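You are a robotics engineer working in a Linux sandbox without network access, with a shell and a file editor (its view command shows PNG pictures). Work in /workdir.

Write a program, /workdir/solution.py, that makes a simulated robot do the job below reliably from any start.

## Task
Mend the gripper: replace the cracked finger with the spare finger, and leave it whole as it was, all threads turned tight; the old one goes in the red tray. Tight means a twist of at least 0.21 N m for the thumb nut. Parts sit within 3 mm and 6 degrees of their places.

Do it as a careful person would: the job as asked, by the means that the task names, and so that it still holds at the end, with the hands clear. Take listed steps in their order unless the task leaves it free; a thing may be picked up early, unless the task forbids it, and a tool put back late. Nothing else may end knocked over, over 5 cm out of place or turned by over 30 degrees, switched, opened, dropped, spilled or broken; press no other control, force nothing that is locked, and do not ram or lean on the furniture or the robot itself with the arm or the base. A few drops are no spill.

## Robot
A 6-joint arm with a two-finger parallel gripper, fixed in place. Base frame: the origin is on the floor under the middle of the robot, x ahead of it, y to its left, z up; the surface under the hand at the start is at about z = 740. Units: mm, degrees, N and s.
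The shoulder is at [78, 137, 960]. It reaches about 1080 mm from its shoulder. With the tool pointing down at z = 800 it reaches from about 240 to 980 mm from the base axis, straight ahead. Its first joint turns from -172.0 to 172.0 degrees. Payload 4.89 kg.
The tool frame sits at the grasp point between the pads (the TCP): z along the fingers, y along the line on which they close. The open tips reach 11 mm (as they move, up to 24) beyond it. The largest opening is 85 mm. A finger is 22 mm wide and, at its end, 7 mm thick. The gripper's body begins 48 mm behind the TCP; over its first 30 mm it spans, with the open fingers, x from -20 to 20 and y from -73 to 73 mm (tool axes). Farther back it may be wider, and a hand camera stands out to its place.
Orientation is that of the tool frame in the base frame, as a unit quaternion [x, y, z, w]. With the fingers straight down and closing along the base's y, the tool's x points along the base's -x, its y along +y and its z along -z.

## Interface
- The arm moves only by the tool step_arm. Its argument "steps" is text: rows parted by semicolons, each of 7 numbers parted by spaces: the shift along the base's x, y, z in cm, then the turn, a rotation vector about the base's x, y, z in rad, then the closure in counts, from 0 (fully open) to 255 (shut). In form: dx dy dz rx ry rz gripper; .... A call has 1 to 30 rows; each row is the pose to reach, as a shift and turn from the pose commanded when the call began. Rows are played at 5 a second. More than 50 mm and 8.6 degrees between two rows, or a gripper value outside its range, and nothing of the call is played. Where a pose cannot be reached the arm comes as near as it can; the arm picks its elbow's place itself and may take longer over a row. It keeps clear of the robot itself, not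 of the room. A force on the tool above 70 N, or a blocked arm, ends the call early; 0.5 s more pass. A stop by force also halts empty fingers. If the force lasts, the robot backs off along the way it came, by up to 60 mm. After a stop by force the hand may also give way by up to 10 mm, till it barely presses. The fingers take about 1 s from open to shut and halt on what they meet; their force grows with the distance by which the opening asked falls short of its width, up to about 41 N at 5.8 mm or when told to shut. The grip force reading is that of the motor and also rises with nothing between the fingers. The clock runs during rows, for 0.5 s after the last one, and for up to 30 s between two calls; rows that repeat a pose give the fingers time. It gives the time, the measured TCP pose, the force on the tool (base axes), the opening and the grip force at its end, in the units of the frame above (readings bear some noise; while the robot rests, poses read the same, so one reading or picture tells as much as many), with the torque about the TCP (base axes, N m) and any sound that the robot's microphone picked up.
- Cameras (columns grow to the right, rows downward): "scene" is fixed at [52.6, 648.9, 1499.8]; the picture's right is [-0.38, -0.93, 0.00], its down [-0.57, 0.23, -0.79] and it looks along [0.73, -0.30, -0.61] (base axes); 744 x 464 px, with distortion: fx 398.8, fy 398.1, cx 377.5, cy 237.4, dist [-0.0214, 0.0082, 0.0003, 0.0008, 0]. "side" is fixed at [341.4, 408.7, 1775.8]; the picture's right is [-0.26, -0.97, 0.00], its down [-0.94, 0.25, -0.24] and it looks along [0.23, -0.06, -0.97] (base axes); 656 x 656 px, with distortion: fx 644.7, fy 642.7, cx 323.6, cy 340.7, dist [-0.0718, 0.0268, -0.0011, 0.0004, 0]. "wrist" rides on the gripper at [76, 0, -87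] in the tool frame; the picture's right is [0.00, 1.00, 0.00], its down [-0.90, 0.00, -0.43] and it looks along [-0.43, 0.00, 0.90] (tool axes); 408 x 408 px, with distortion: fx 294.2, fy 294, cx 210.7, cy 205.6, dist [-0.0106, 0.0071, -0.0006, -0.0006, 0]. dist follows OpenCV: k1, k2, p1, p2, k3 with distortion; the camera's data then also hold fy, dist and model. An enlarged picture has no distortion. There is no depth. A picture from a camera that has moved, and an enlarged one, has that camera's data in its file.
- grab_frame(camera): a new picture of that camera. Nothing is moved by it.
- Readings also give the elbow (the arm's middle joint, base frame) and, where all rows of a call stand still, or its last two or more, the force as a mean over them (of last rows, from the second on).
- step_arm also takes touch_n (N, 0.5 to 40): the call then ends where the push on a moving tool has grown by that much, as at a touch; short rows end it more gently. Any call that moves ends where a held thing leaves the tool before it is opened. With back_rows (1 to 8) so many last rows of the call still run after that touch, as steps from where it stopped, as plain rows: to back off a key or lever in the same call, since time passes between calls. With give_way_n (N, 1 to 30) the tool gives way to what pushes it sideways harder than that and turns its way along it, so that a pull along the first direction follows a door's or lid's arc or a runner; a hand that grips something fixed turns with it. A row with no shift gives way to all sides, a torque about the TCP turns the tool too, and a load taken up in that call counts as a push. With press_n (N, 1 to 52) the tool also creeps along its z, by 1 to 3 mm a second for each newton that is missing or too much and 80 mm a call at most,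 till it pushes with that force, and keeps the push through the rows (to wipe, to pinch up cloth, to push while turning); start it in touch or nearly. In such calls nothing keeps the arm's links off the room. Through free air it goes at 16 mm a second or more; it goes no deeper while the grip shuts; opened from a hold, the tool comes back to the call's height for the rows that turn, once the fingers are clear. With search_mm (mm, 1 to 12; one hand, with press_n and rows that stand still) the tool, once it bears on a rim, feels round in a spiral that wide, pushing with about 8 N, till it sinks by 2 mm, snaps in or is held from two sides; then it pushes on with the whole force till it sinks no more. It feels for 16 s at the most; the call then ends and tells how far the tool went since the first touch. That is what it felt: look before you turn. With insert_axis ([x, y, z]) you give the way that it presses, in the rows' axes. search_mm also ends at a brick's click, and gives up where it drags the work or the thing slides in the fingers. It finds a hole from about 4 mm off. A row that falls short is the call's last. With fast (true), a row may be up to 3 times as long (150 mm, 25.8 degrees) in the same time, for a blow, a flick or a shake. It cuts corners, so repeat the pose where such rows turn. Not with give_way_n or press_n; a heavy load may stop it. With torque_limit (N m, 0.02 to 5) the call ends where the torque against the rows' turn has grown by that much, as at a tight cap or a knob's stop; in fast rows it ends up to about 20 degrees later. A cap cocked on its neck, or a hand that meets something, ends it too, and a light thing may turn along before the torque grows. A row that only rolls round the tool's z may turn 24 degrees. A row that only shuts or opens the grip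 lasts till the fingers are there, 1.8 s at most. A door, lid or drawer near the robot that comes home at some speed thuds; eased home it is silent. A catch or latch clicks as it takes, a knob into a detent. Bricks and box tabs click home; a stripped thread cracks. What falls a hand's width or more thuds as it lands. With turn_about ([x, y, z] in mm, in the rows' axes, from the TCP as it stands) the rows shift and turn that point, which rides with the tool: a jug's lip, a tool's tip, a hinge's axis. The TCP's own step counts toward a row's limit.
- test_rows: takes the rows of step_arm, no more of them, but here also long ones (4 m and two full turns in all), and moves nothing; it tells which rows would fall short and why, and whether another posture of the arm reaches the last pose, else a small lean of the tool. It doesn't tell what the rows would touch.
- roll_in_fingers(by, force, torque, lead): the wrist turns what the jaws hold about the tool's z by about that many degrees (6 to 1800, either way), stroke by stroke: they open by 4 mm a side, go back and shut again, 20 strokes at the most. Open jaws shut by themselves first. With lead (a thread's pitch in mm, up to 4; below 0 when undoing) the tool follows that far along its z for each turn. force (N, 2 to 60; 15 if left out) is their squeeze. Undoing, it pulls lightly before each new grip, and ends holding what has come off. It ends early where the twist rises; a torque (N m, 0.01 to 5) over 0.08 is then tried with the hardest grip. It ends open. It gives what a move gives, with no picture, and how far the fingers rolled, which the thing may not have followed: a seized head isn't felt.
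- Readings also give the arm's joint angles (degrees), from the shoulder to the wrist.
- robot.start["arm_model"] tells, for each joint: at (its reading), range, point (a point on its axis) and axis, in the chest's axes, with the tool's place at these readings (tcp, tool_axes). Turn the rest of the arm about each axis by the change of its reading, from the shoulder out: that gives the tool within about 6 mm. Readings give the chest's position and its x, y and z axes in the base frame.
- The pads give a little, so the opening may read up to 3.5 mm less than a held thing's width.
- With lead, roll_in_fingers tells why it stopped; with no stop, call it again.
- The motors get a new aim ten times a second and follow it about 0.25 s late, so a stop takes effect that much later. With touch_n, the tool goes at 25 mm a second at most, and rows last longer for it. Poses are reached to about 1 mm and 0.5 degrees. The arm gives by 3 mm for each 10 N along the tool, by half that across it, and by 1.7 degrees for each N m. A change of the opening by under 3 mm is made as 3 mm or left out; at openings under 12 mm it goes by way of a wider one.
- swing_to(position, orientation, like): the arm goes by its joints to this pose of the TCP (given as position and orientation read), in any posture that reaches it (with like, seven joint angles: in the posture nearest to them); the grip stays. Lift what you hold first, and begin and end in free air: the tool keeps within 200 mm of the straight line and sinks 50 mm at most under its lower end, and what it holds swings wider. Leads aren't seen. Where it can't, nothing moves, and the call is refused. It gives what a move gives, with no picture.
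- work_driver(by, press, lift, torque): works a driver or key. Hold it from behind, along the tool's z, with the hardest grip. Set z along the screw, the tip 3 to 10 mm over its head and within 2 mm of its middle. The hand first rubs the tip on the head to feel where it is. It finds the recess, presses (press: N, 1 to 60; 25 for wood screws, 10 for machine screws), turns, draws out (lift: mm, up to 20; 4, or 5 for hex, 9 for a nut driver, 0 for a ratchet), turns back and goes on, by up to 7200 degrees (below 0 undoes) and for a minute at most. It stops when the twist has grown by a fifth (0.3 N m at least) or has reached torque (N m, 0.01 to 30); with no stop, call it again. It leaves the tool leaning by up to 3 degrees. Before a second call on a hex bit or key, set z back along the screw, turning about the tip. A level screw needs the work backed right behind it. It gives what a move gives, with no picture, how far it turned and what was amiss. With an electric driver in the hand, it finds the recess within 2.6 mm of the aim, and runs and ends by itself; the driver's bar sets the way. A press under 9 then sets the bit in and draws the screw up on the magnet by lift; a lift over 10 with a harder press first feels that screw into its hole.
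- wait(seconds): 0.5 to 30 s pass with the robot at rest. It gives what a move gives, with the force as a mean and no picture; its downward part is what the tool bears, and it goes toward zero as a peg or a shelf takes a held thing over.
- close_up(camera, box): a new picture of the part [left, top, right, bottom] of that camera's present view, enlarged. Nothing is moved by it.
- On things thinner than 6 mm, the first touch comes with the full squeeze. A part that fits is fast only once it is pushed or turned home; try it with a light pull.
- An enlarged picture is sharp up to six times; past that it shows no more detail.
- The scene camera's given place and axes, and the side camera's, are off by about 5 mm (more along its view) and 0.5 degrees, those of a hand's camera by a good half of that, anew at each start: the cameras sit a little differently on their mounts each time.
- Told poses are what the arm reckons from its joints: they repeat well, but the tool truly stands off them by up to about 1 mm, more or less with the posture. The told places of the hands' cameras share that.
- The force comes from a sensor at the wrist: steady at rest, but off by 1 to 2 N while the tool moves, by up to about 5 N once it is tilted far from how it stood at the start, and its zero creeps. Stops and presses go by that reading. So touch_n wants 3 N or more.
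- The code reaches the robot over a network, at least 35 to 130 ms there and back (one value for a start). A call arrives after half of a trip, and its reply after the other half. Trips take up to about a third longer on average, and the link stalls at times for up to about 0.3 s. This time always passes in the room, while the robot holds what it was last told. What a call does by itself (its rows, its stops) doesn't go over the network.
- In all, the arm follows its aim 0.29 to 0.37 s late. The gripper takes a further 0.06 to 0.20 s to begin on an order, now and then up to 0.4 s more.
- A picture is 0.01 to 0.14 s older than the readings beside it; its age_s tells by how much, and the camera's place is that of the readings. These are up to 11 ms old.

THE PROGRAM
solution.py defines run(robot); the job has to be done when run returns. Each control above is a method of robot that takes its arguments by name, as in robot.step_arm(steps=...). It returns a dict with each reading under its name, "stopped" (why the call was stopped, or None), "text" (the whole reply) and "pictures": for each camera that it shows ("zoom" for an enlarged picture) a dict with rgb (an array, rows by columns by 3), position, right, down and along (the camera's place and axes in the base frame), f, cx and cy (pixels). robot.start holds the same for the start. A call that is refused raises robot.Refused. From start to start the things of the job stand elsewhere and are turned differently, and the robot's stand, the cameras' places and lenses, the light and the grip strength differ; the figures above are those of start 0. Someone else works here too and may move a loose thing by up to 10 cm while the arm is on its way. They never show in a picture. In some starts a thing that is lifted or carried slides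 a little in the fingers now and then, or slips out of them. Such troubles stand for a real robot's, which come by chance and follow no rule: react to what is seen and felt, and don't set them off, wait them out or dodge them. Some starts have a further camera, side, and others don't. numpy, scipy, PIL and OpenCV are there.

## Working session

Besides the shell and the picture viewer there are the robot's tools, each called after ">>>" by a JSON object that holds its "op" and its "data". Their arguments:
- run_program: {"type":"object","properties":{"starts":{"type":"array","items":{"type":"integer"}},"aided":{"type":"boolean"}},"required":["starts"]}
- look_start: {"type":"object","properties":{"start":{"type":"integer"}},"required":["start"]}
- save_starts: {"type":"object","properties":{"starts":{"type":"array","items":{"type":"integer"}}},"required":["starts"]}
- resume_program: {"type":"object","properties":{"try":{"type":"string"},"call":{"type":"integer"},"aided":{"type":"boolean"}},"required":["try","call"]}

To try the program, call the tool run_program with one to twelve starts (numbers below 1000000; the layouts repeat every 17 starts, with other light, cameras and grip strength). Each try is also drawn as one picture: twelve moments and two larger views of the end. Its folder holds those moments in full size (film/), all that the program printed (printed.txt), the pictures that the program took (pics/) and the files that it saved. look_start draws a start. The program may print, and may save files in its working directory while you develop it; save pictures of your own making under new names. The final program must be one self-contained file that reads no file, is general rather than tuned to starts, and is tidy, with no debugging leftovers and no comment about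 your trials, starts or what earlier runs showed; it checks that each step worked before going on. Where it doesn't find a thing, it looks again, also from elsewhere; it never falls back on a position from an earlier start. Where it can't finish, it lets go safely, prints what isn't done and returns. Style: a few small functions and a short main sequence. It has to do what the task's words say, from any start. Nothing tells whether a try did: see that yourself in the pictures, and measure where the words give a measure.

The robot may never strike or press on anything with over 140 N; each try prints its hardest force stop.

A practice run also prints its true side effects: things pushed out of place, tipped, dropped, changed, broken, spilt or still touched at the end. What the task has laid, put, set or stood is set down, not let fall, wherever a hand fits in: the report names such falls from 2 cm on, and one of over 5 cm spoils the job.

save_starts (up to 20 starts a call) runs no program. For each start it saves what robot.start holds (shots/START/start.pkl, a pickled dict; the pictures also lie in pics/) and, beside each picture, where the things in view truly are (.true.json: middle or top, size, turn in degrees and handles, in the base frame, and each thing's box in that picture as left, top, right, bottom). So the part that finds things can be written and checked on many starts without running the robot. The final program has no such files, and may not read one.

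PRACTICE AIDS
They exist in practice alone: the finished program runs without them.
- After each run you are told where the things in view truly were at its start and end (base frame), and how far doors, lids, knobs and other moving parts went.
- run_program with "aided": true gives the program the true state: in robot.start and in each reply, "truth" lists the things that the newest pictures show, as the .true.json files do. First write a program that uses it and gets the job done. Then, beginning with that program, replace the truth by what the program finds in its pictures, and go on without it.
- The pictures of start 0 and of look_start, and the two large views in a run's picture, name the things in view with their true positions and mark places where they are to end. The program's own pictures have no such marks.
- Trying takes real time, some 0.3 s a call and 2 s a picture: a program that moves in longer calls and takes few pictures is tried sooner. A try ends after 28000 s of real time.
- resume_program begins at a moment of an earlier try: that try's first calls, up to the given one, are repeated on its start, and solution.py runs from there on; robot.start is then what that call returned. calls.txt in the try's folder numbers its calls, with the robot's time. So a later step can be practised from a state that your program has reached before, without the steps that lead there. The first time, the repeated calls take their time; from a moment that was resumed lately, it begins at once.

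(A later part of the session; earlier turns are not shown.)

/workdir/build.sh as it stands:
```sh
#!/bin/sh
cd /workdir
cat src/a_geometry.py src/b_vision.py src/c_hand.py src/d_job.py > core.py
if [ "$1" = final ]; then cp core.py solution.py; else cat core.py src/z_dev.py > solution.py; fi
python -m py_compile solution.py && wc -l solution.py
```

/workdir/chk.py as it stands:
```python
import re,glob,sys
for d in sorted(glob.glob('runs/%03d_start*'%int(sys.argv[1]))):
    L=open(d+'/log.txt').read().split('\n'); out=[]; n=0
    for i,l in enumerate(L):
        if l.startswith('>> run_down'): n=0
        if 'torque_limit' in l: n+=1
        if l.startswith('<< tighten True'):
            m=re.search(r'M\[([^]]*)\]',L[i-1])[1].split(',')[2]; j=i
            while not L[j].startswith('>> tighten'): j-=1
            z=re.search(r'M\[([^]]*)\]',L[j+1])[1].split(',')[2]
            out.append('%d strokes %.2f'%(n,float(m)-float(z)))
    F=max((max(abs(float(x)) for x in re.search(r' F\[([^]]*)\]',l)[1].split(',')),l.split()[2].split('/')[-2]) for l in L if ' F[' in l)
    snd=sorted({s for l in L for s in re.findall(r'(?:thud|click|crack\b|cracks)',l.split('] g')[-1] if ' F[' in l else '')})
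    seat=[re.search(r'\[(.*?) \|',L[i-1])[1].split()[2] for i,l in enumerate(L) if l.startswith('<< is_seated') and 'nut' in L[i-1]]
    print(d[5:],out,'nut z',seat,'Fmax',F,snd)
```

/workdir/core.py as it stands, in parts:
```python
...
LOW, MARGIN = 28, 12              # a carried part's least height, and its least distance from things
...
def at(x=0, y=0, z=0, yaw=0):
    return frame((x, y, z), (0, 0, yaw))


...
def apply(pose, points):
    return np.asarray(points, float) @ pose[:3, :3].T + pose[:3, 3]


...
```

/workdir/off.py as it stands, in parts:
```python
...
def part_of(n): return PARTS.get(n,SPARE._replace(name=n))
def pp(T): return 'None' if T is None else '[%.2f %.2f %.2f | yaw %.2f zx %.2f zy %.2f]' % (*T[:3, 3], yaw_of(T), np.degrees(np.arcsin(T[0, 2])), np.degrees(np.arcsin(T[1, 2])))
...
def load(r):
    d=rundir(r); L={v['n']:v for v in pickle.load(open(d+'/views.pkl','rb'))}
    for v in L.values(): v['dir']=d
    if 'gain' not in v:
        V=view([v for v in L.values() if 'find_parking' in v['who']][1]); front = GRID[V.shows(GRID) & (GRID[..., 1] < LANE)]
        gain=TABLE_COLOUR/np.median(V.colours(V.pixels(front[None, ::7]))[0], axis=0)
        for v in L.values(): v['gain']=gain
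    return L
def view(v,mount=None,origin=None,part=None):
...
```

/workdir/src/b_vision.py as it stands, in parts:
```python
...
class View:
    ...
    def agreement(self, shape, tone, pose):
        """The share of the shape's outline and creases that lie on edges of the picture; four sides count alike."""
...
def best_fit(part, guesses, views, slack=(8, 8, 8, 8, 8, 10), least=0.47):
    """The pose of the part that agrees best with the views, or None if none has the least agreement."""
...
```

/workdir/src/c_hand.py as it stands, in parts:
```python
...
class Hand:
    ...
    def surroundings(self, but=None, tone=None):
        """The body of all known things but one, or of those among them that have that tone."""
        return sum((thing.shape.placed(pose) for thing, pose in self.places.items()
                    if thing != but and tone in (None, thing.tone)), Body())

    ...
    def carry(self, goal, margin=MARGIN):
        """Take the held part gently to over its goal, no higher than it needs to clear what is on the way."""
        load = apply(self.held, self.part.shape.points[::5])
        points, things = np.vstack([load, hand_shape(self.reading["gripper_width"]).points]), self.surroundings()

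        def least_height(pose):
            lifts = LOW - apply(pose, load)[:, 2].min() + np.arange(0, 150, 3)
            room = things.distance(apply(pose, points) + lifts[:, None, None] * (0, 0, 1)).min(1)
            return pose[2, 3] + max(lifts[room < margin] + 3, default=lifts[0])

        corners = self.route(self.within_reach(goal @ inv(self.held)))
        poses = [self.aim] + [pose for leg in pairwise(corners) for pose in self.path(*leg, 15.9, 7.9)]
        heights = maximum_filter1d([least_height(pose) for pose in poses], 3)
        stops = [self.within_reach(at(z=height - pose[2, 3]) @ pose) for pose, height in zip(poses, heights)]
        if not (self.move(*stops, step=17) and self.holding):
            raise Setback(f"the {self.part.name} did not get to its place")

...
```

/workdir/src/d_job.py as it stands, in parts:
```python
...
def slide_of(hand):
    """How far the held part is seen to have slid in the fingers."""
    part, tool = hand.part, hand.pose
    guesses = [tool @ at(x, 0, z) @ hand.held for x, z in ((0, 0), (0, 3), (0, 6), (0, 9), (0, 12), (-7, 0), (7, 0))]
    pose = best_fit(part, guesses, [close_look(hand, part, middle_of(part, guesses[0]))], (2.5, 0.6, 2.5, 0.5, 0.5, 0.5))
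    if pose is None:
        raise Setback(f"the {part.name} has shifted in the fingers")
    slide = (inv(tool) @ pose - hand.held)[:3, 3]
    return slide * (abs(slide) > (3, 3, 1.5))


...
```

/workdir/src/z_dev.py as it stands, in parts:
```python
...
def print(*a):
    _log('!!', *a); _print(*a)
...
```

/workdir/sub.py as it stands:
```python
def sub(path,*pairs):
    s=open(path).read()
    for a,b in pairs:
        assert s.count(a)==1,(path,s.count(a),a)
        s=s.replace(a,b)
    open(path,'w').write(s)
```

```bash
cd /workdir && python - <<'E'
from sub import sub
sub('src/c_hand.py',("""self.surroundings()

        def least_height(pose):
            lifts = LOW - apply(pose, load)[:, 2].min() + np.arange(0, 150, 3)
""","""self.surroundings()
        sag = max(self.part.middle - margin, 0)     # a tall part may slide down by more than the margin

        def least_height(pose):
            lifts = np.arange(0, 180, 3) - apply(pose, load)[:, 2].min()
"""),("max(lifts[room < margin] + 3, default=lifts[0])","np.max(lifts[room < margin] + 3 + sag, initial=lifts[0] + LOW)"))
sub('src/d_job.py',("""    guesses = [tool @ at(x, 0, z) @ hand.held for x, z in ((0, 0), (0, 3), (0, 6), (0, 9), (0, 12), (-7, 0), (7, 0))]
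""","""    slides = [at(z=z) for z in range(0, max(part.middle, 12) + 1, 3)] + [at(-7), at(7)]
    guesses = [tool @ slide @ hand.held for slide in slides]
"""))
E
./build.sh && cat > e33.py <<'E'
from off import *
# replay slide_of on finger views with the wider guesses
for r in sys.argv[1:]:
  for d in sorted(glob.glob('runs/%03d_start*'%int(r))):
    L=load('%s:%s'%(r,d.split('start')[1]))
    for v in L.values():
        if 'slide_of' in v['who'] and v.get('fits') and 'finger' in v['fits'][0]['part']:
            f=v['fits'][0]; p=part_of(f['part']); V=view(v,part=p); g=f['guesses'][0]; T=V.tool
            G=[T@s@inv(T)@g for s in [at(z=z) for z in range(0,28,3)]+[at(-7),at(7)]]
            q=best_fit(p,G,[V],f['slack'])
            if q is None or f['pose'] is None or norm(q[:3,3]-f['pose'][:3,3])>.5: print(d,v['n'],p.name,pp(g),pp(f['pose']),pp(q),q is not None and V.agreement(p.shape,p.tone,q))
E
OMP_NUM_THREADS=1 python e33.py 29 32 35 36
```

```text
1267 solution.py
runs/036_start126 133 cracked finger [-154.73 -103.21 27.90 | yaw 172.75 zx -0.08 zy 0.09] [-154.35 -103.12 12.60 | yaw 172.66 zx -0.06 zy 0.15] [-152.93 -103.78 6.60 | yaw 172.79 zx -0.05 zy 0.19] 0.7235602429262843
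```

```bash
cd /workdir && python chk.py 36; grep -A12 "Setback" runs/036_start132/log.txt | head -3 | cut -c1-200; grep -B14 "Setback" runs/036_start132/log.txt | cut -c1-200
```

```text
036_start118 ['19 strokes 0.44', '19 strokes 0.42'] nut z ['65.91', '65.68'] Fmax (10.0, 'unscrew') []
036_start119 ['19 strokes 0.44', '19 strokes 0.46'] nut z ['65.95', '65.61'] Fmax (12.4, 'unscrew') []
036_start126 ['19 strokes 0.39', '19 strokes 0.41'] nut z ['65.81', '65.70'] Fmax (8.9, 'unscrew') []
036_start127 ['19 strokes 0.48', '19 strokes 0.44'] nut z ['66.34', '65.91'] Fmax (9.8, 'unscrew') []
036_start128 ['19 strokes 0.37', '19 strokes 0.50'] nut z ['65.94', '66.16'] Fmax (9.5, 'unscrew') []
036_start129 ['19 strokes 0.43', '19 strokes 0.44'] nut z ['65.72', '65.95'] Fmax (10.1, 'unscrew') []
036_start130 ['19 strokes 0.36', '19 strokes 0.40'] nut z ['66.12', '65.96'] Fmax (10.2, 'unscrew') []
036_start131 ['19 strokes 0.38', '19 strokes 0.37'] nut z ['66.09', '66.13'] Fmax (9.0, 'unscrew') []
036_start132 ['19 strokes 0.40', '19 strokes 0.42'] nut z ['65.64', '65.97'] Fmax (9.6, 'unscrew') []
036_start133 ['19 strokes 0.37', '19 strokes 0.44'] nut z ['65.70', '65.62'] Fmax (9.3, 'unscrew') []
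036_start134 ['19 strokes 0.41', '19 strokes 0.38'] nut z ['65.80', '65.76'] Fmax (12.0, 'unscrew') []
036_start135 ['19 strokes 0.40', '19 strokes 0.37'] nut z ['65.95', '65.91'] Fmax (9.9, 'unscrew') []
!! Setback: the left thumb nut could not be gripped.
>> find_parking [] real 875
240 t675 find_parking/survey/move r1  [-109.98 -165.44 71.20 | yaw 179.90 zx 0.23 zy 0.34] F[0.0, 0.0, -0.4] M[-0.01, 0.0, 0.0] w84.7 g0  
<< refit None
>> screw_on ['left thumb nut'] real 858
230 t655 fetch/locate/move r1  [-0.23 -0.01 149.60 | yaw -179.64 zx -0.11 zy -0.23] F[-0.2, -0.2, 0.2] M[0.02, -0.02, 0.01] w42.5 g0  
231 t658 locate/travel/move r14  [-110.48 -166.34 96.20 | yaw -179.64 zx -0.11 zy -0.23] F[-0.1, 0.0, 0.7] M[-0.01, 0.0, 0.01] w42.5 g0  
232 close_up locate/close_look/look
    fit left thumb nut [-109.34 -165.84 -0.18 | yaw -179.85 zx 0.00 zy 0.00] tilt 0 agree [0.96] (0.7s) 
>> grasp ['left thumb nut', '[-109.34 -165.84 -0.18 | yaw -179.85 zx 0.00 zy 0.00]', '[-109.34 -165.84 26.09 | yaw 0.15 zx 0.00 zy 0.00]', ''] real 865
233 t660 fetch/grasp/move r1  [-110.38 -166.44 96.20 | yaw -179.64 zx -0.11 zy -0.23] F[0.4, -0.4, 0.7] M[0.04, 0.07, 0.01] w42.5 g0  
234 t662 grasp/travel/move r6  [-109.48 -166.44 149.70 | yaw -179.64 zx -0.11 zy -0.23] F[0.5, -0.3, -0.3] M[0.02, 0.07, 0.0] w42.5 g0  
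235 t663 grasp/align/move r2  [-109.48 -166.44 149.70 | yaw -179.64 zx -0.11 zy -0.23] F[0.7, -0.2, 0.0] M[0.02, 0.1, 0.0] w42.5 g0  
236 t664 grasp/align/move r2  [-109.98 -165.14 149.80 | yaw 179.79 zx 0.23 zy 0.34] F[0.3, 0.3, 0.1] M[-0.08, 0.04, 0.0] w42.5 g0  
237 t670 fetch/grasp/move r22 {'touch_n': 8} [-110.08 -165.04 26.30 | yaw 179.90 zx 0.23 zy 0.34] F[0.2, -0.1, 0.5] M[-0.01, 0.04, 0.01] w42.5 g0  
238 t671 fetch/grasp/move r2  [-110.08 -165.04 26.30 | yaw 179.90 zx 0.23 zy 0.34] F[-0.1, 0.0, 0.6] M[-0.02, 0.01, 0.01] w19.7 g0  
239 t673 fetch/grasp/move r5  [-109.98 -165.54 71.20 | yaw 179.90 zx 0.23 zy 0.23] F[0.1, 0.0, -0.6] M[-0.01, 0.01, 0.01] w42.5 g0  
!! Setback: the left thumb nut could not be gripped.
```

>>> {"op": "run_program", "data": {"starts": [136,137,138,139,140,141,142,143,144,145,146,147]}}

```text
start 136: the program ran to its end; ended at 1051 s after 385 calls; force stops 0; side effects: none; picture: runs/037_start136/film.png
truly, at the start (base frame, mm): blue finger middle [640.0, 480.0, 820.0], turned -90.0 degrees; blue finger middle [640.0, 415.0, 820.0], turned -90.0 degrees; blue finger middle [640.0, 350.0, 820.0], turned -90.0 degrees; spare finger middle [589.0, 42.0, 772.0], turned -125.0 degrees; blue finger middle [640.0, 220.0, 820.0], turned -90.0 degrees; keeper plate middle [640.0, 350.0, 809.0], turned -90.0 degrees; thumb nut middle [640.0, 528.0, 815.0], turned -90.0 degrees; thumb nut middle [640.0, 172.0, 815.0], turned -90.0 degrees; cracked finger middle [640.0, 285.0, 820.0], turned -90.0 degrees; red tray top [636.0, 627.0, 744.0], turned -152.0 degrees
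truly, at the end (base frame, mm): blue finger middle [640.0, 480.0, 820.0], turned -90.0 degrees; blue finger middle [640.0, 415.0, 820.0], turned -90.0 degrees; blue finger middle [640.0, 350.0, 820.0], turned -90.0 degrees; spare finger middle [640.0, 285.0, 820.0], turned -90.0 degrees; blue finger middle [640.0, 220.0, 820.0], turned -90.0 degrees; keeper plate middle [641.0, 351.0, 809.0], turned -90.0 degrees; thumb nut middle [640.0, 528.0, 815.0], turned -94.0 degrees; thumb nut middle [640.0, 172.0, 815.0], turned -91.0 degrees; cracked finger middle [636.0, 627.0, 772.0], turned -92.0 degrees; red tray top [636.0, 627.0, 744.0], turned -152.0 degrees; green tray middle [589.0, 42.0, 750.0], turned -125.0 degrees; leaflet middle [831.0, 328.0, 873.0], turned -90.0 degrees
The gripper is mended.
calls 385 sim 1051.2 real 1418

start 137: the program ran to its end; ended at 1061 s after 375 calls; force stops 0; side effects: none; picture: runs/037_start137/film.png
truly, at the start (base frame, mm): blue finger middle [740.0, 80.0, 820.0], turned -90.0 degrees; blue finger middle [740.0, 15.0, 820.0], turned -90.0 degrees; blue finger middle [740.0, -50.0, 820.0], turned -90.0 degrees; spare finger middle [781.0, -385.0, 772.0], turned -78.0 degrees; blue finger middle [740.0, -180.0, 820.0], turned -90.0 degrees; keeper plate middle [740.0, -50.0, 809.0], turned -90.0 degrees; thumb nut middle [740.0, 128.0, 815.0], turned -90.0 degrees; thumb nut middle [740.0, -228.0, 815.0], turned -90.0 degrees; cracked finger middle [740.0, -115.0, 820.0], turned -90.0 degrees; red tray top [716.0, 159.0, 744.0], turned 146.0 degrees
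truly, at the end (base frame, mm): blue finger middle [740.0, 80.0, 820.0], turned -90.0 degrees; blue finger middle [740.0, 15.0, 820.0], turned -90.0 degrees; blue finger middle [740.0, -50.0, 820.0], turned -90.0 degrees; spare finger middle [740.0, -115.0, 820.0], turned -90.0 degrees; blue finger middle [740.0, -180.0, 820.0], turned -90.0 degrees; keeper plate middle [741.0, -51.0, 809.0], turned -90.0 degrees; thumb nut middle [740.0, 128.0, 815.0], turned -91.0 degrees; thumb nut middle [740.0, -228.0, 815.0], turned -90.0 degrees; cracked finger middle [700.0, 179.0, 772.0], turned -34.0 degrees; red tray top [716.0, 159.0, 744.0], turned 146.0 degrees; green tray middle [781.0, -385.0, 750.0], turned -78.0 degrees; leaflet middle [930.0, -60.0, 873.0], turned -87.0 degrees
The gripper is mended.
calls 375 sim 1060.7 real 1415

start 138: the program ran to its end; ended at 1063 s after 374 calls; force stops 0; side effects: none; picture: runs/037_start138/film.png
truly, at the start (base frame, mm): blue finger middle [640.0, 430.0, 820.0], turned -90.0 degrees; blue finger middle [640.0, 365.0, 820.0], turned -90.0 degrees; blue finger middle [640.0, 300.0, 820.0], turned -90.0 degrees; spare finger middle [538.0, 41.0, 772.0], turned -111.0 degrees; blue finger middle [640.0, 170.0, 820.0], turned -90.0 degrees; keeper plate middle [640.0, 300.0, 809.0], turned -90.0 degrees; thumb nut middle [640.0, 478.0, 815.0], turned -90.0 degrees; thumb nut middle [640.0, 122.0, 815.0], turned -90.0 degrees; cracked finger middle [640.0, 235.0, 820.0], turned -90.0 degrees; red tray top [672.0, 547.0, 744.0], turned -106.0 degrees; green tray middle [538.0, 41.0, 750.0], turned -111.0 degrees
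truly, at the end (base frame, mm): blue finger middle [640.0, 430.0, 820.0], turned -90.0 degrees; blue finger middle [640.0, 365.0, 820.0], turned -90.0 degrees; blue finger middle [640.0, 300.0, 820.0], turned -90.0 degrees; spare finger middle [640.0, 235.0, 820.0], turned -90.0 degrees; blue finger middle [640.0, 170.0, 820.0], turned -90.0 degrees; keeper plate middle [640.0, 300.0, 809.0], turned -90.0 degrees; thumb nut middle [640.0, 478.0, 815.0], turned -91.0 degrees; thumb nut middle [640.0, 122.0, 815.0], turned -91.0 degrees; cracked finger middle [673.0, 546.0, 772.0], turned -75.0 degrees; red tray top [672.0, 547.0, 744.0], turned -105.0 degrees; green tray middle [538.0, 41.0, 750.0], turned -111.0 degrees; leaflet middle [908.0, 313.0, 873.0], turned -80.0 degrees
The gripper is mended.
calls 374 sim 1063.4 real 1389

start 139: the program ran to its end; ended at 1115 s after 403 calls; force stops 0; side effects: none; picture: runs/037_start139/film.png
truly, at the start (base frame, mm): blue finger middle [640.0, 580.0, 820.0], turned -90.0 degrees; blue finger middle [640.0, 515.0, 820.0], turned -90.0 degrees; blue finger middle [640.0, 450.0, 820.0], turned -90.0 degrees; spare finger middle [569.0, 235.0, 772.0], turned -98.0 degrees; blue finger middle [640.0, 320.0, 820.0], turned -90.0 degrees; keeper plate middle [640.0, 450.0, 809.0], turned -90.0 degrees; thumb nut middle [640.0, 628.0, 815.0], turned -90.0 degrees; thumb nut middle [640.0, 272.0, 815.0], turned -90.0 degrees; cracked finger middle [640.0, 385.0, 820.0], turned -90.0 degrees; red tray top [610.0, 722.0, 744.0], turned 87.0 degrees; green tray middle [569.0, 235.0, 750.0], turned -98.0 degrees
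truly, at the end (base frame, mm): blue finger middle [640.0, 580.0, 820.0], turned -90.0 degrees; blue finger middle [640.0, 515.0, 820.0], turned -90.0 degrees; blue finger middle [640.0, 450.0, 820.0], turned -90.0 degrees; spare finger middle [640.0, 385.0, 820.0], turned -90.0 degrees; blue finger middle [640.0, 320.0, 820.0], turned -90.0 degrees; keeper plate middle [641.0, 450.0, 809.0], turned -90.0 degrees; thumb nut middle [640.0, 628.0, 815.0], turned -90.0 degrees; thumb nut middle [640.0, 272.0, 815.0], turned -87.0 degrees; cracked finger middle [612.0, 722.0, 772.0], turned -93.0 degrees; red tray top [610.0, 722.0, 744.0], turned 86.0 degrees; green tray middle [569.0, 235.0, 750.0], turned -98.0 degrees; leaflet middle [857.0, 457.0, 873.0], turned -96.0 degrees
Setback: the right thumb nut could not be gripped.
The gripper is mended.
calls 403 sim 1115.4 real 1508

start 140: the program ran to its end; ended at 1189 s after 413 calls; force stops 0; side effects: none; picture: runs/037_start140/film.png
truly, at the start (base frame, mm): blue finger middle [640.0, 480.0, 820.0], turned -90.0 degrees; blue finger middle [640.0, 415.0, 820.0], turned -90.0 degrees; blue finger middle [640.0, 350.0, 820.0], turned -90.0 degrees; spare finger middle [750.0, 72.0, 772.0], turned -123.0 degrees; blue finger middle [640.0, 220.0, 820.0], turned -90.0 degrees; keeper plate middle [640.0, 350.0, 809.0], turned -90.0 degrees; thumb nut middle [640.0, 528.0, 815.0], turned -90.0 degrees; thumb nut middle [640.0, 172.0, 815.0], turned -90.0 degrees; cracked finger middle [640.0, 285.0, 820.0], turned -90.0 degrees; red tray top [545.0, 543.0, 744.0], turned 94.0 degrees; red tray middle [545.0, 543.0, 750.0], turned 94.0 degrees
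truly, at the end (base frame, mm): blue finger middle [640.0, 480.0, 820.0], turned -90.0 degrees; blue finger middle [640.0, 415.0, 820.0], turned -90.0 degrees; blue finger middle [640.0, 350.0, 820.0], turned -90.0 degrees; spare finger middle [640.0, 285.0, 820.0], turned -90.0 degrees; blue finger middle [640.0, 220.0, 820.0], turned -90.0 degrees; keeper plate middle [640.0, 351.0, 809.0], turned -90.0 degrees; thumb nut middle [640.0, 528.0, 815.0], turned -87.0 degrees; thumb nut middle [640.0, 172.0, 815.0], turned -90.0 degrees; cracked finger middle [546.0, 541.0, 772.0], turned -85.0 degrees; red tray top [545.0, 543.0, 744.0], turned 94.0 degrees; green tray middle [750.0, 72.0, 750.0], turned -123.0 degrees; leaflet middle [866.0, 441.0, 873.0], turned -90.0 degrees
Setback: the cracked finger did not get to its place.
The gripper is mended.
calls 413 sim 1188.5 real 1583

start 141: the program ran to its end; ended at 1125 s after 388 calls; force stops 0; side effects: none; picture: runs/037_start141/film.png
truly, at the start (base frame, mm): blue finger middle [740.0, 530.0, 820.0], turned -90.0 degrees; blue finger middle [740.0, 465.0, 820.0], turned -90.0 degrees; blue finger middle [740.0, 400.0, 820.0], turned -90.0 degrees; spare finger middle [666.0, 113.0, 772.0], turned -85.0 degrees; blue finger middle [740.0, 270.0, 820.0], turned -90.0 degrees; keeper plate middle [740.0, 400.0, 809.0], turned -90.0 degrees; thumb nut middle [740.0, 578.0, 815.0], turned -90.0 degrees; thumb nut middle [740.0, 222.0, 815.0], turned -90.0 degrees; cracked finger middle [740.0, 335.0, 820.0], turned -90.0 degrees; red tray top [765.0, 635.0, 744.0], turned 156.0 degrees; green tray middle [666.0, 113.0, 750.0], turned -85.0 degrees
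truly, at the end (base frame, mm): blue finger middle [740.0, 530.0, 820.0], turned -90.0 degrees; blue finger middle [740.0, 465.0, 820.0], turned -90.0 degrees; blue finger middle [740.0, 400.0, 820.0], turned -90.0 degrees; spare finger middle [740.0, 335.0, 820.0], turned -90.0 degrees; blue finger middle [740.0, 270.0, 820.0], turned -90.0 degrees; keeper plate middle [740.0, 401.0, 809.0], turned -90.0 degrees; thumb nut middle [740.0, 578.0, 815.0], turned -91.0 degrees; thumb nut middle [740.0, 222.0, 815.0], turned -91.0 degrees; cracked finger middle [760.0, 642.0, 772.0], turned 64.0 degrees; red tray top [765.0, 635.0, 744.0], turned 156.0 degrees; green tray middle [666.0, 113.0, 750.0], turned -85.0 degrees; leaflet middle [1004.0, 413.0, 873.0], turned -81.0 degrees
The gripper is mended.
calls 388 sim 1124.5 real 1463

start 142: the program ran to its end; ended at 1036 s after 372 calls; force stops 0; side effects: none; picture: runs/037_start142/film.png
truly, at the start (base frame, mm): blue finger middle [640.0, 530.0, 820.0], turned -90.0 degrees; blue finger middle [640.0, 465.0, 820.0], turned -90.0 degrees; blue finger middle [640.0, 400.0, 820.0], turned -90.0 degrees; spare finger middle [539.0, 232.0, 772.0], turned -111.0 degrees; blue finger middle [640.0, 270.0, 820.0], turned -90.0 degrees; keeper plate middle [640.0, 400.0, 809.0], turned -90.0 degrees; thumb nut middle [640.0, 578.0, 815.0], turned -90.0 degrees; thumb nut middle [640.0, 222.0, 815.0], turned -90.0 degrees; cracked finger middle [640.0, 335.0, 820.0], turned -90.0 degrees; red tray top [663.0, 656.0, 744.0], turned 75.0 degrees; green tray middle [539.0, 232.0, 750.0], turned -111.0 degrees
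truly, at the end (base frame, mm): blue finger middle [640.0, 530.0, 820.0], turned -90.0 degrees; blue finger middle [640.0, 465.0, 820.0], turned -90.0 degrees; blue finger middle [640.0, 400.0, 820.0], turned -90.0 degrees; spare finger middle [640.0, 335.0, 820.0], turned -90.0 degrees; blue finger middle [640.0, 270.0, 820.0], turned -90.0 degrees; keeper plate middle [640.0, 401.0, 809.0], turned -90.0 degrees; thumb nut middle [640.0, 578.0, 815.0], turned -87.0 degrees; thumb nut middle [640.0, 222.0, 815.0], turned -88.0 degrees; cracked finger middle [663.0, 656.0, 772.0], turned -74.0 degrees; red tray top [663.0, 656.0, 744.0], turned 75.0 degrees; green tray middle [539.0, 232.0, 750.0], turned -111.0 degrees; leaflet middle [879.0, 425.0, 873.0], turned -94.0 degrees
The gripper is mended.
calls 372 sim 1035.8 real 1425

start 143: the program ran to its end; ended at 1018 s after 373 calls; force stops 0; side effects: none; picture: runs/037_start143/film.png
truly, at the start (base frame, mm): blue finger middle [690.0, 580.0, 820.0], turned -90.0 degrees; blue finger middle [690.0, 515.0, 820.0], turned -90.0 degrees; blue finger middle [690.0, 450.0, 820.0], turned -90.0 degrees; spare finger middle [737.0, 142.0, 772.0], turned -119.0 degrees; blue finger middle [690.0, 320.0, 820.0], turned -90.0 degrees; keeper plate middle [690.0, 450.0, 809.0], turned -90.0 degrees; thumb nut middle [690.0, 628.0, 815.0], turned -90.0 degrees; thumb nut middle [690.0, 272.0, 815.0], turned -90.0 degrees; cracked finger middle [690.0, 385.0, 820.0], turned -90.0 degrees; red tray top [587.0, 605.0, 744.0], turned -38.0 degrees
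truly, at the end (base frame, mm): blue finger middle [690.0, 580.0, 820.0], turned -90.0 degrees; blue finger middle [690.0, 515.0, 820.0], turned -90.0 degrees; blue finger middle [690.0, 450.0, 820.0], turned -90.0 degrees; spare finger middle [690.0, 385.0, 820.0], turned -90.0 degrees; blue finger middle [690.0, 320.0, 820.0], turned -90.0 degrees; keeper plate middle [690.0, 450.0, 809.0], turned -90.0 degrees; thumb nut middle [690.0, 628.0, 815.0], turned -87.0 degrees; thumb nut middle [690.0, 272.0, 815.0], turned -94.0 degrees; cracked finger middle [586.0, 605.0, 772.0], turned -98.0 degrees; red tray top [587.0, 605.0, 744.0], turned -38.0 degrees; green tray middle [737.0, 142.0, 750.0], turned -119.0 degrees; leaflet middle [948.0, 490.0, 873.0], turned -90.0 degrees; red tray middle [587.0, 605.0, 750.0], turned -38.0 degrees
The gripper is mended.
calls 373 sim 1018.2 real 1398

start 144: the program ran to its end; ended at 1048 s after 375 calls; force stops 0; side effects: none; picture: runs/037_start144/film.png
truly, at the start (base frame, mm): blue finger middle [792.0, -466.0, 820.0], turned -135.0 degrees; blue finger middle [746.0, -512.0, 820.0], turned -135.0 degrees; blue finger middle [700.0, -558.0, 820.0], turned -135.0 degrees; spare finger middle [529.0, -766.0, 772.0], turned -109.0 degrees; blue finger middle [608.0, -650.0, 820.0], turned -135.0 degrees; keeper plate middle [700.0, -558.0, 809.0], turned -135.0 degrees; thumb nut middle [826.0, -432.0, 815.0], turned -135.0 degrees; thumb nut middle [574.0, -684.0, 815.0], turned -135.0 degrees; cracked finger middle [654.0, -604.0, 820.0], turned -135.0 degrees; red tray top [847.0, -406.0, 744.0], turned 63.0 degrees
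truly, at the end (base frame, mm): blue finger middle [792.0, -466.0, 820.0], turned -135.0 degrees; blue finger middle [746.0, -512.0, 820.0], turned -135.0 degrees; blue finger middle [700.0, -558.0, 820.0], turned -135.0 degrees; spare finger middle [655.0, -604.0, 820.0], turned -135.0 degrees; blue finger middle [608.0, -651.0, 820.0], turned -134.0 degrees; keeper plate middle [701.0, -558.0, 809.0], turned -135.0 degrees; thumb nut middle [826.0, -432.0, 815.0], turned -132.0 degrees; thumb nut middle [574.0, -684.0, 815.0], turned -136.0 degrees; cracked finger middle [859.0, -384.0, 772.0], turned -117.0 degrees; red tray top [847.0, -406.0, 744.0], turned 63.0 degrees; green tray middle [529.0, -766.0, 750.0], turned -109.0 degrees; leaflet middle [871.0, -719.0, 873.0], turned -141.0 degrees
The gripper is mended.
calls 375 sim 1048.4 real 1493

start 145: the program ran to its end; ended at 1143 s after 408 calls; force stops 0; side effects: none; picture: runs/037_start145/film.png
truly, at the start (base frame, mm): blue finger middle [740.0, 480.0, 820.0], turned -90.0 degrees; blue finger middle [740.0, 415.0, 820.0], turned -90.0 degrees; blue finger middle [740.0, 350.0, 820.0], turned -90.0 degrees; spare finger middle [632.0, 45.0, 772.0], turned -84.0 degrees; blue finger middle [740.0, 220.0, 820.0], turned -90.0 degrees; keeper plate middle [740.0, 350.0, 809.0], turned -90.0 degrees; thumb nut middle [740.0, 528.0, 815.0], turned -90.0 degrees; thumb nut middle [740.0, 172.0, 815.0], turned -90.0 degrees; cracked finger middle [740.0, 285.0, 820.0], turned -90.0 degrees; red tray top [752.0, 564.0, 744.0], turned 124.0 degrees; green tray middle [632.0, 45.0, 750.0], turned -84.0 degrees
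truly, at the end (base frame, mm): blue finger middle [740.0, 480.0, 820.0], turned -90.0 degrees; blue finger middle [740.0, 415.0, 820.0], turned -90.0 degrees; blue finger middle [740.0, 350.0, 820.0], turned -90.0 degrees; spare finger middle [740.0, 285.0, 820.0], turned -90.0 degrees; blue finger middle [740.0, 220.0, 820.0], turned -90.0 degrees; keeper plate middle [740.0, 350.0, 809.0], turned -90.0 degrees; thumb nut middle [740.0, 528.0, 815.0], turned -87.0 degrees; thumb nut middle [740.0, 172.0, 815.0], turned -91.0 degrees; cracked finger middle [751.0, 583.0, 772.0], turned 94.0 degrees; red tray top [752.0, 564.0, 744.0], turned 124.0 degrees; green tray middle [632.0, 45.0, 750.0], turned -84.0 degrees; leaflet middle [1020.0, 329.0, 873.0], turned -90.0 degrees
Setback: the left thumb nut could not be gripped.
The gripper is mended.
calls 408 sim 1143.4 real 1556

start 146: the program ran to its end; ended at 1080 s after 403 calls; force stops 0; side effects: none; picture: runs/037_start146/film.png
truly, at the start (base frame, mm): blue finger middle [690.0, 430.0, 820.0], turned -90.0 degrees; blue finger middle [690.0, 365.0, 820.0], turned -90.0 degrees; blue finger middle [690.0, 300.0, 820.0], turned -90.0 degrees; spare finger middle [665.0, 7.0, 772.0], turned -126.0 degrees; blue finger middle [690.0, 170.0, 820.0], turned -90.0 degrees; keeper plate middle [690.0, 300.0, 809.0], turned -90.0 degrees; thumb nut middle [690.0, 478.0, 815.0], turned -90.0 degrees; thumb nut middle [690.0, 122.0, 815.0], turned -90.0 degrees; cracked finger middle [690.0, 235.0, 820.0], turned -90.0 degrees; red tray top [678.0, 525.0, 744.0], turned 37.0 degrees; green tray middle [665.0, 7.0, 750.0], turned -126.0 degrees
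truly, at the end (base frame, mm): blue finger middle [690.0, 430.0, 820.0], turned -90.0 degrees; blue finger middle [690.0, 365.0, 820.0], turned -90.0 degrees; blue finger middle [690.0, 300.0, 820.0], turned -90.0 degrees; spare finger middle [690.0, 235.0, 820.0], turned -90.0 degrees; blue finger middle [690.0, 170.0, 820.0], turned -90.0 degrees; keeper plate middle [690.0, 300.0, 809.0], turned -90.0 degrees; thumb nut middle [690.0, 478.0, 815.0], turned -106.0 degrees; thumb nut middle [690.0, 122.0, 815.0], turned -91.0 degrees; cracked finger middle [679.0, 536.0, 772.0], turned 96.0 degrees; red tray top [678.0, 525.0, 744.0], turned 37.0 degrees; green tray middle [665.0, 7.0, 750.0], turned -126.0 degrees; leaflet middle [898.0, 239.0, 873.0], turned -84.0 degrees
Setback: the left thumb nut could not be gripped.
The gripper is mended.
calls 403 sim 1079.8 real 1412

start 147: the program ran to its end; ended at 1204 s after 432 calls; force stops 0; side effects: none; picture: runs/037_start147/film.png
truly, at the start (base frame, mm): blue finger middle [640.0, 380.0, 820.0], turned -90.0 degrees; blue finger middle [640.0, 315.0, 820.0], turned -90.0 degrees; blue finger middle [640.0, 250.0, 820.0], turned -90.0 degrees; spare finger middle [770.0, -58.0, 772.0], turned -61.0 degrees; blue finger middle [640.0, 120.0, 820.0], turned -90.0 degrees; keeper plate middle [640.0, 250.0, 809.0], turned -90.0 degrees; thumb nut middle [640.0, 428.0, 815.0], turned -90.0 degrees; thumb nut middle [640.0, 72.0, 815.0], turned -90.0 degrees; cracked finger middle [640.0, 185.0, 820.0], turned -90.0 degrees; red tray top [602.0, 467.0, 744.0], turned 67.0 degrees; green tray middle [770.0, -58.0, 750.0], turned -61.0 degrees
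truly, at the end (base frame, mm): blue finger middle [640.0, 380.0, 820.0], turned -90.0 degrees; blue finger middle [640.0, 315.0, 820.0], turned -90.0 degrees; blue finger middle [640.0, 250.0, 820.0], turned -90.0 degrees; spare finger middle [640.0, 185.0, 820.0], turned -90.0 degrees; blue finger middle [640.0, 120.0, 820.0], turned -90.0 degrees; keeper plate middle [641.0, 251.0, 809.0], turned -90.0 degrees; thumb nut middle [640.0, 428.0, 815.0], turned -91.0 degrees; thumb nut middle [640.0, 72.0, 815.0], turned -87.0 degrees; cracked finger middle [587.0, 473.0, 772.0], turned -22.0 degrees; red tray top [602.0, 467.0, 744.0], turned 67.0 degrees; green tray middle [770.0, -58.0, 750.0], turned -61.0 degrees; leaflet middle [858.0, 322.0, 873.0], turned -91.0 degrees
Setback: the keeper plate did not get to its place.
The gripper is mended.
calls 432 sim 1204.0 real 1604
```

```bash
cd /workdir && python chk.py 37; du -sh runs; df -h /workdir | tail -1
```

```text
037_start136 ['19 strokes 0.40', '19 strokes 0.48'] nut z ['65.79', '65.86'] Fmax (9.4, 'unscrew') []
037_start137 ['19 strokes 0.40', '19 strokes 0.45'] nut z ['66.05', '65.97'] Fmax (9.4, 'unscrew') []
037_start138 ['19 strokes 0.37', '19 strokes 0.37'] nut z ['66.16', '66.05'] Fmax (8.8, 'unscrew') []
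037_start139 ['19 strokes 0.38', '19 strokes 0.38'] nut z ['65.98', '65.59'] Fmax (9.3, 'unscrew') []
037_start140 ['19 strokes 0.44', '19 strokes 0.38'] nut z ['66.03', '66.15'] Fmax (9.7, 'unscrew') []
037_start141 ['19 strokes 0.40', '19 strokes 0.45'] nut z ['65.93', '66.05'] Fmax (9.5, 'unscrew') []
037_start142 ['19 strokes 0.36', '19 strokes 0.39'] nut z ['65.95', '65.96'] Fmax (9.1, 'unscrew') []
037_start143 ['19 strokes 0.38', '19 strokes 0.44'] nut z ['65.78', '65.97'] Fmax (10.0, 'unscrew') []
037_start144 ['19 strokes 0.41', '19 strokes 0.42'] nut z ['66.14', '65.89'] Fmax (10.2, 'unscrew') []
037_start145 ['19 strokes 0.36', '19 strokes 0.40'] nut z ['65.68', '65.71'] Fmax (11.7, 'unscrew') []
037_start146 ['19 strokes 0.42', '19 strokes 0.39'] nut z ['65.88', '65.95'] Fmax (9.2, 'unscrew') []
037_start147 ['19 strokes 0.38', '19 strokes 0.38'] nut z ['66.35', '66.21'] Fmax (12.3, 'unscrew') []
13G	runs
/dev/vda        252G   16G   67G  19% /
```

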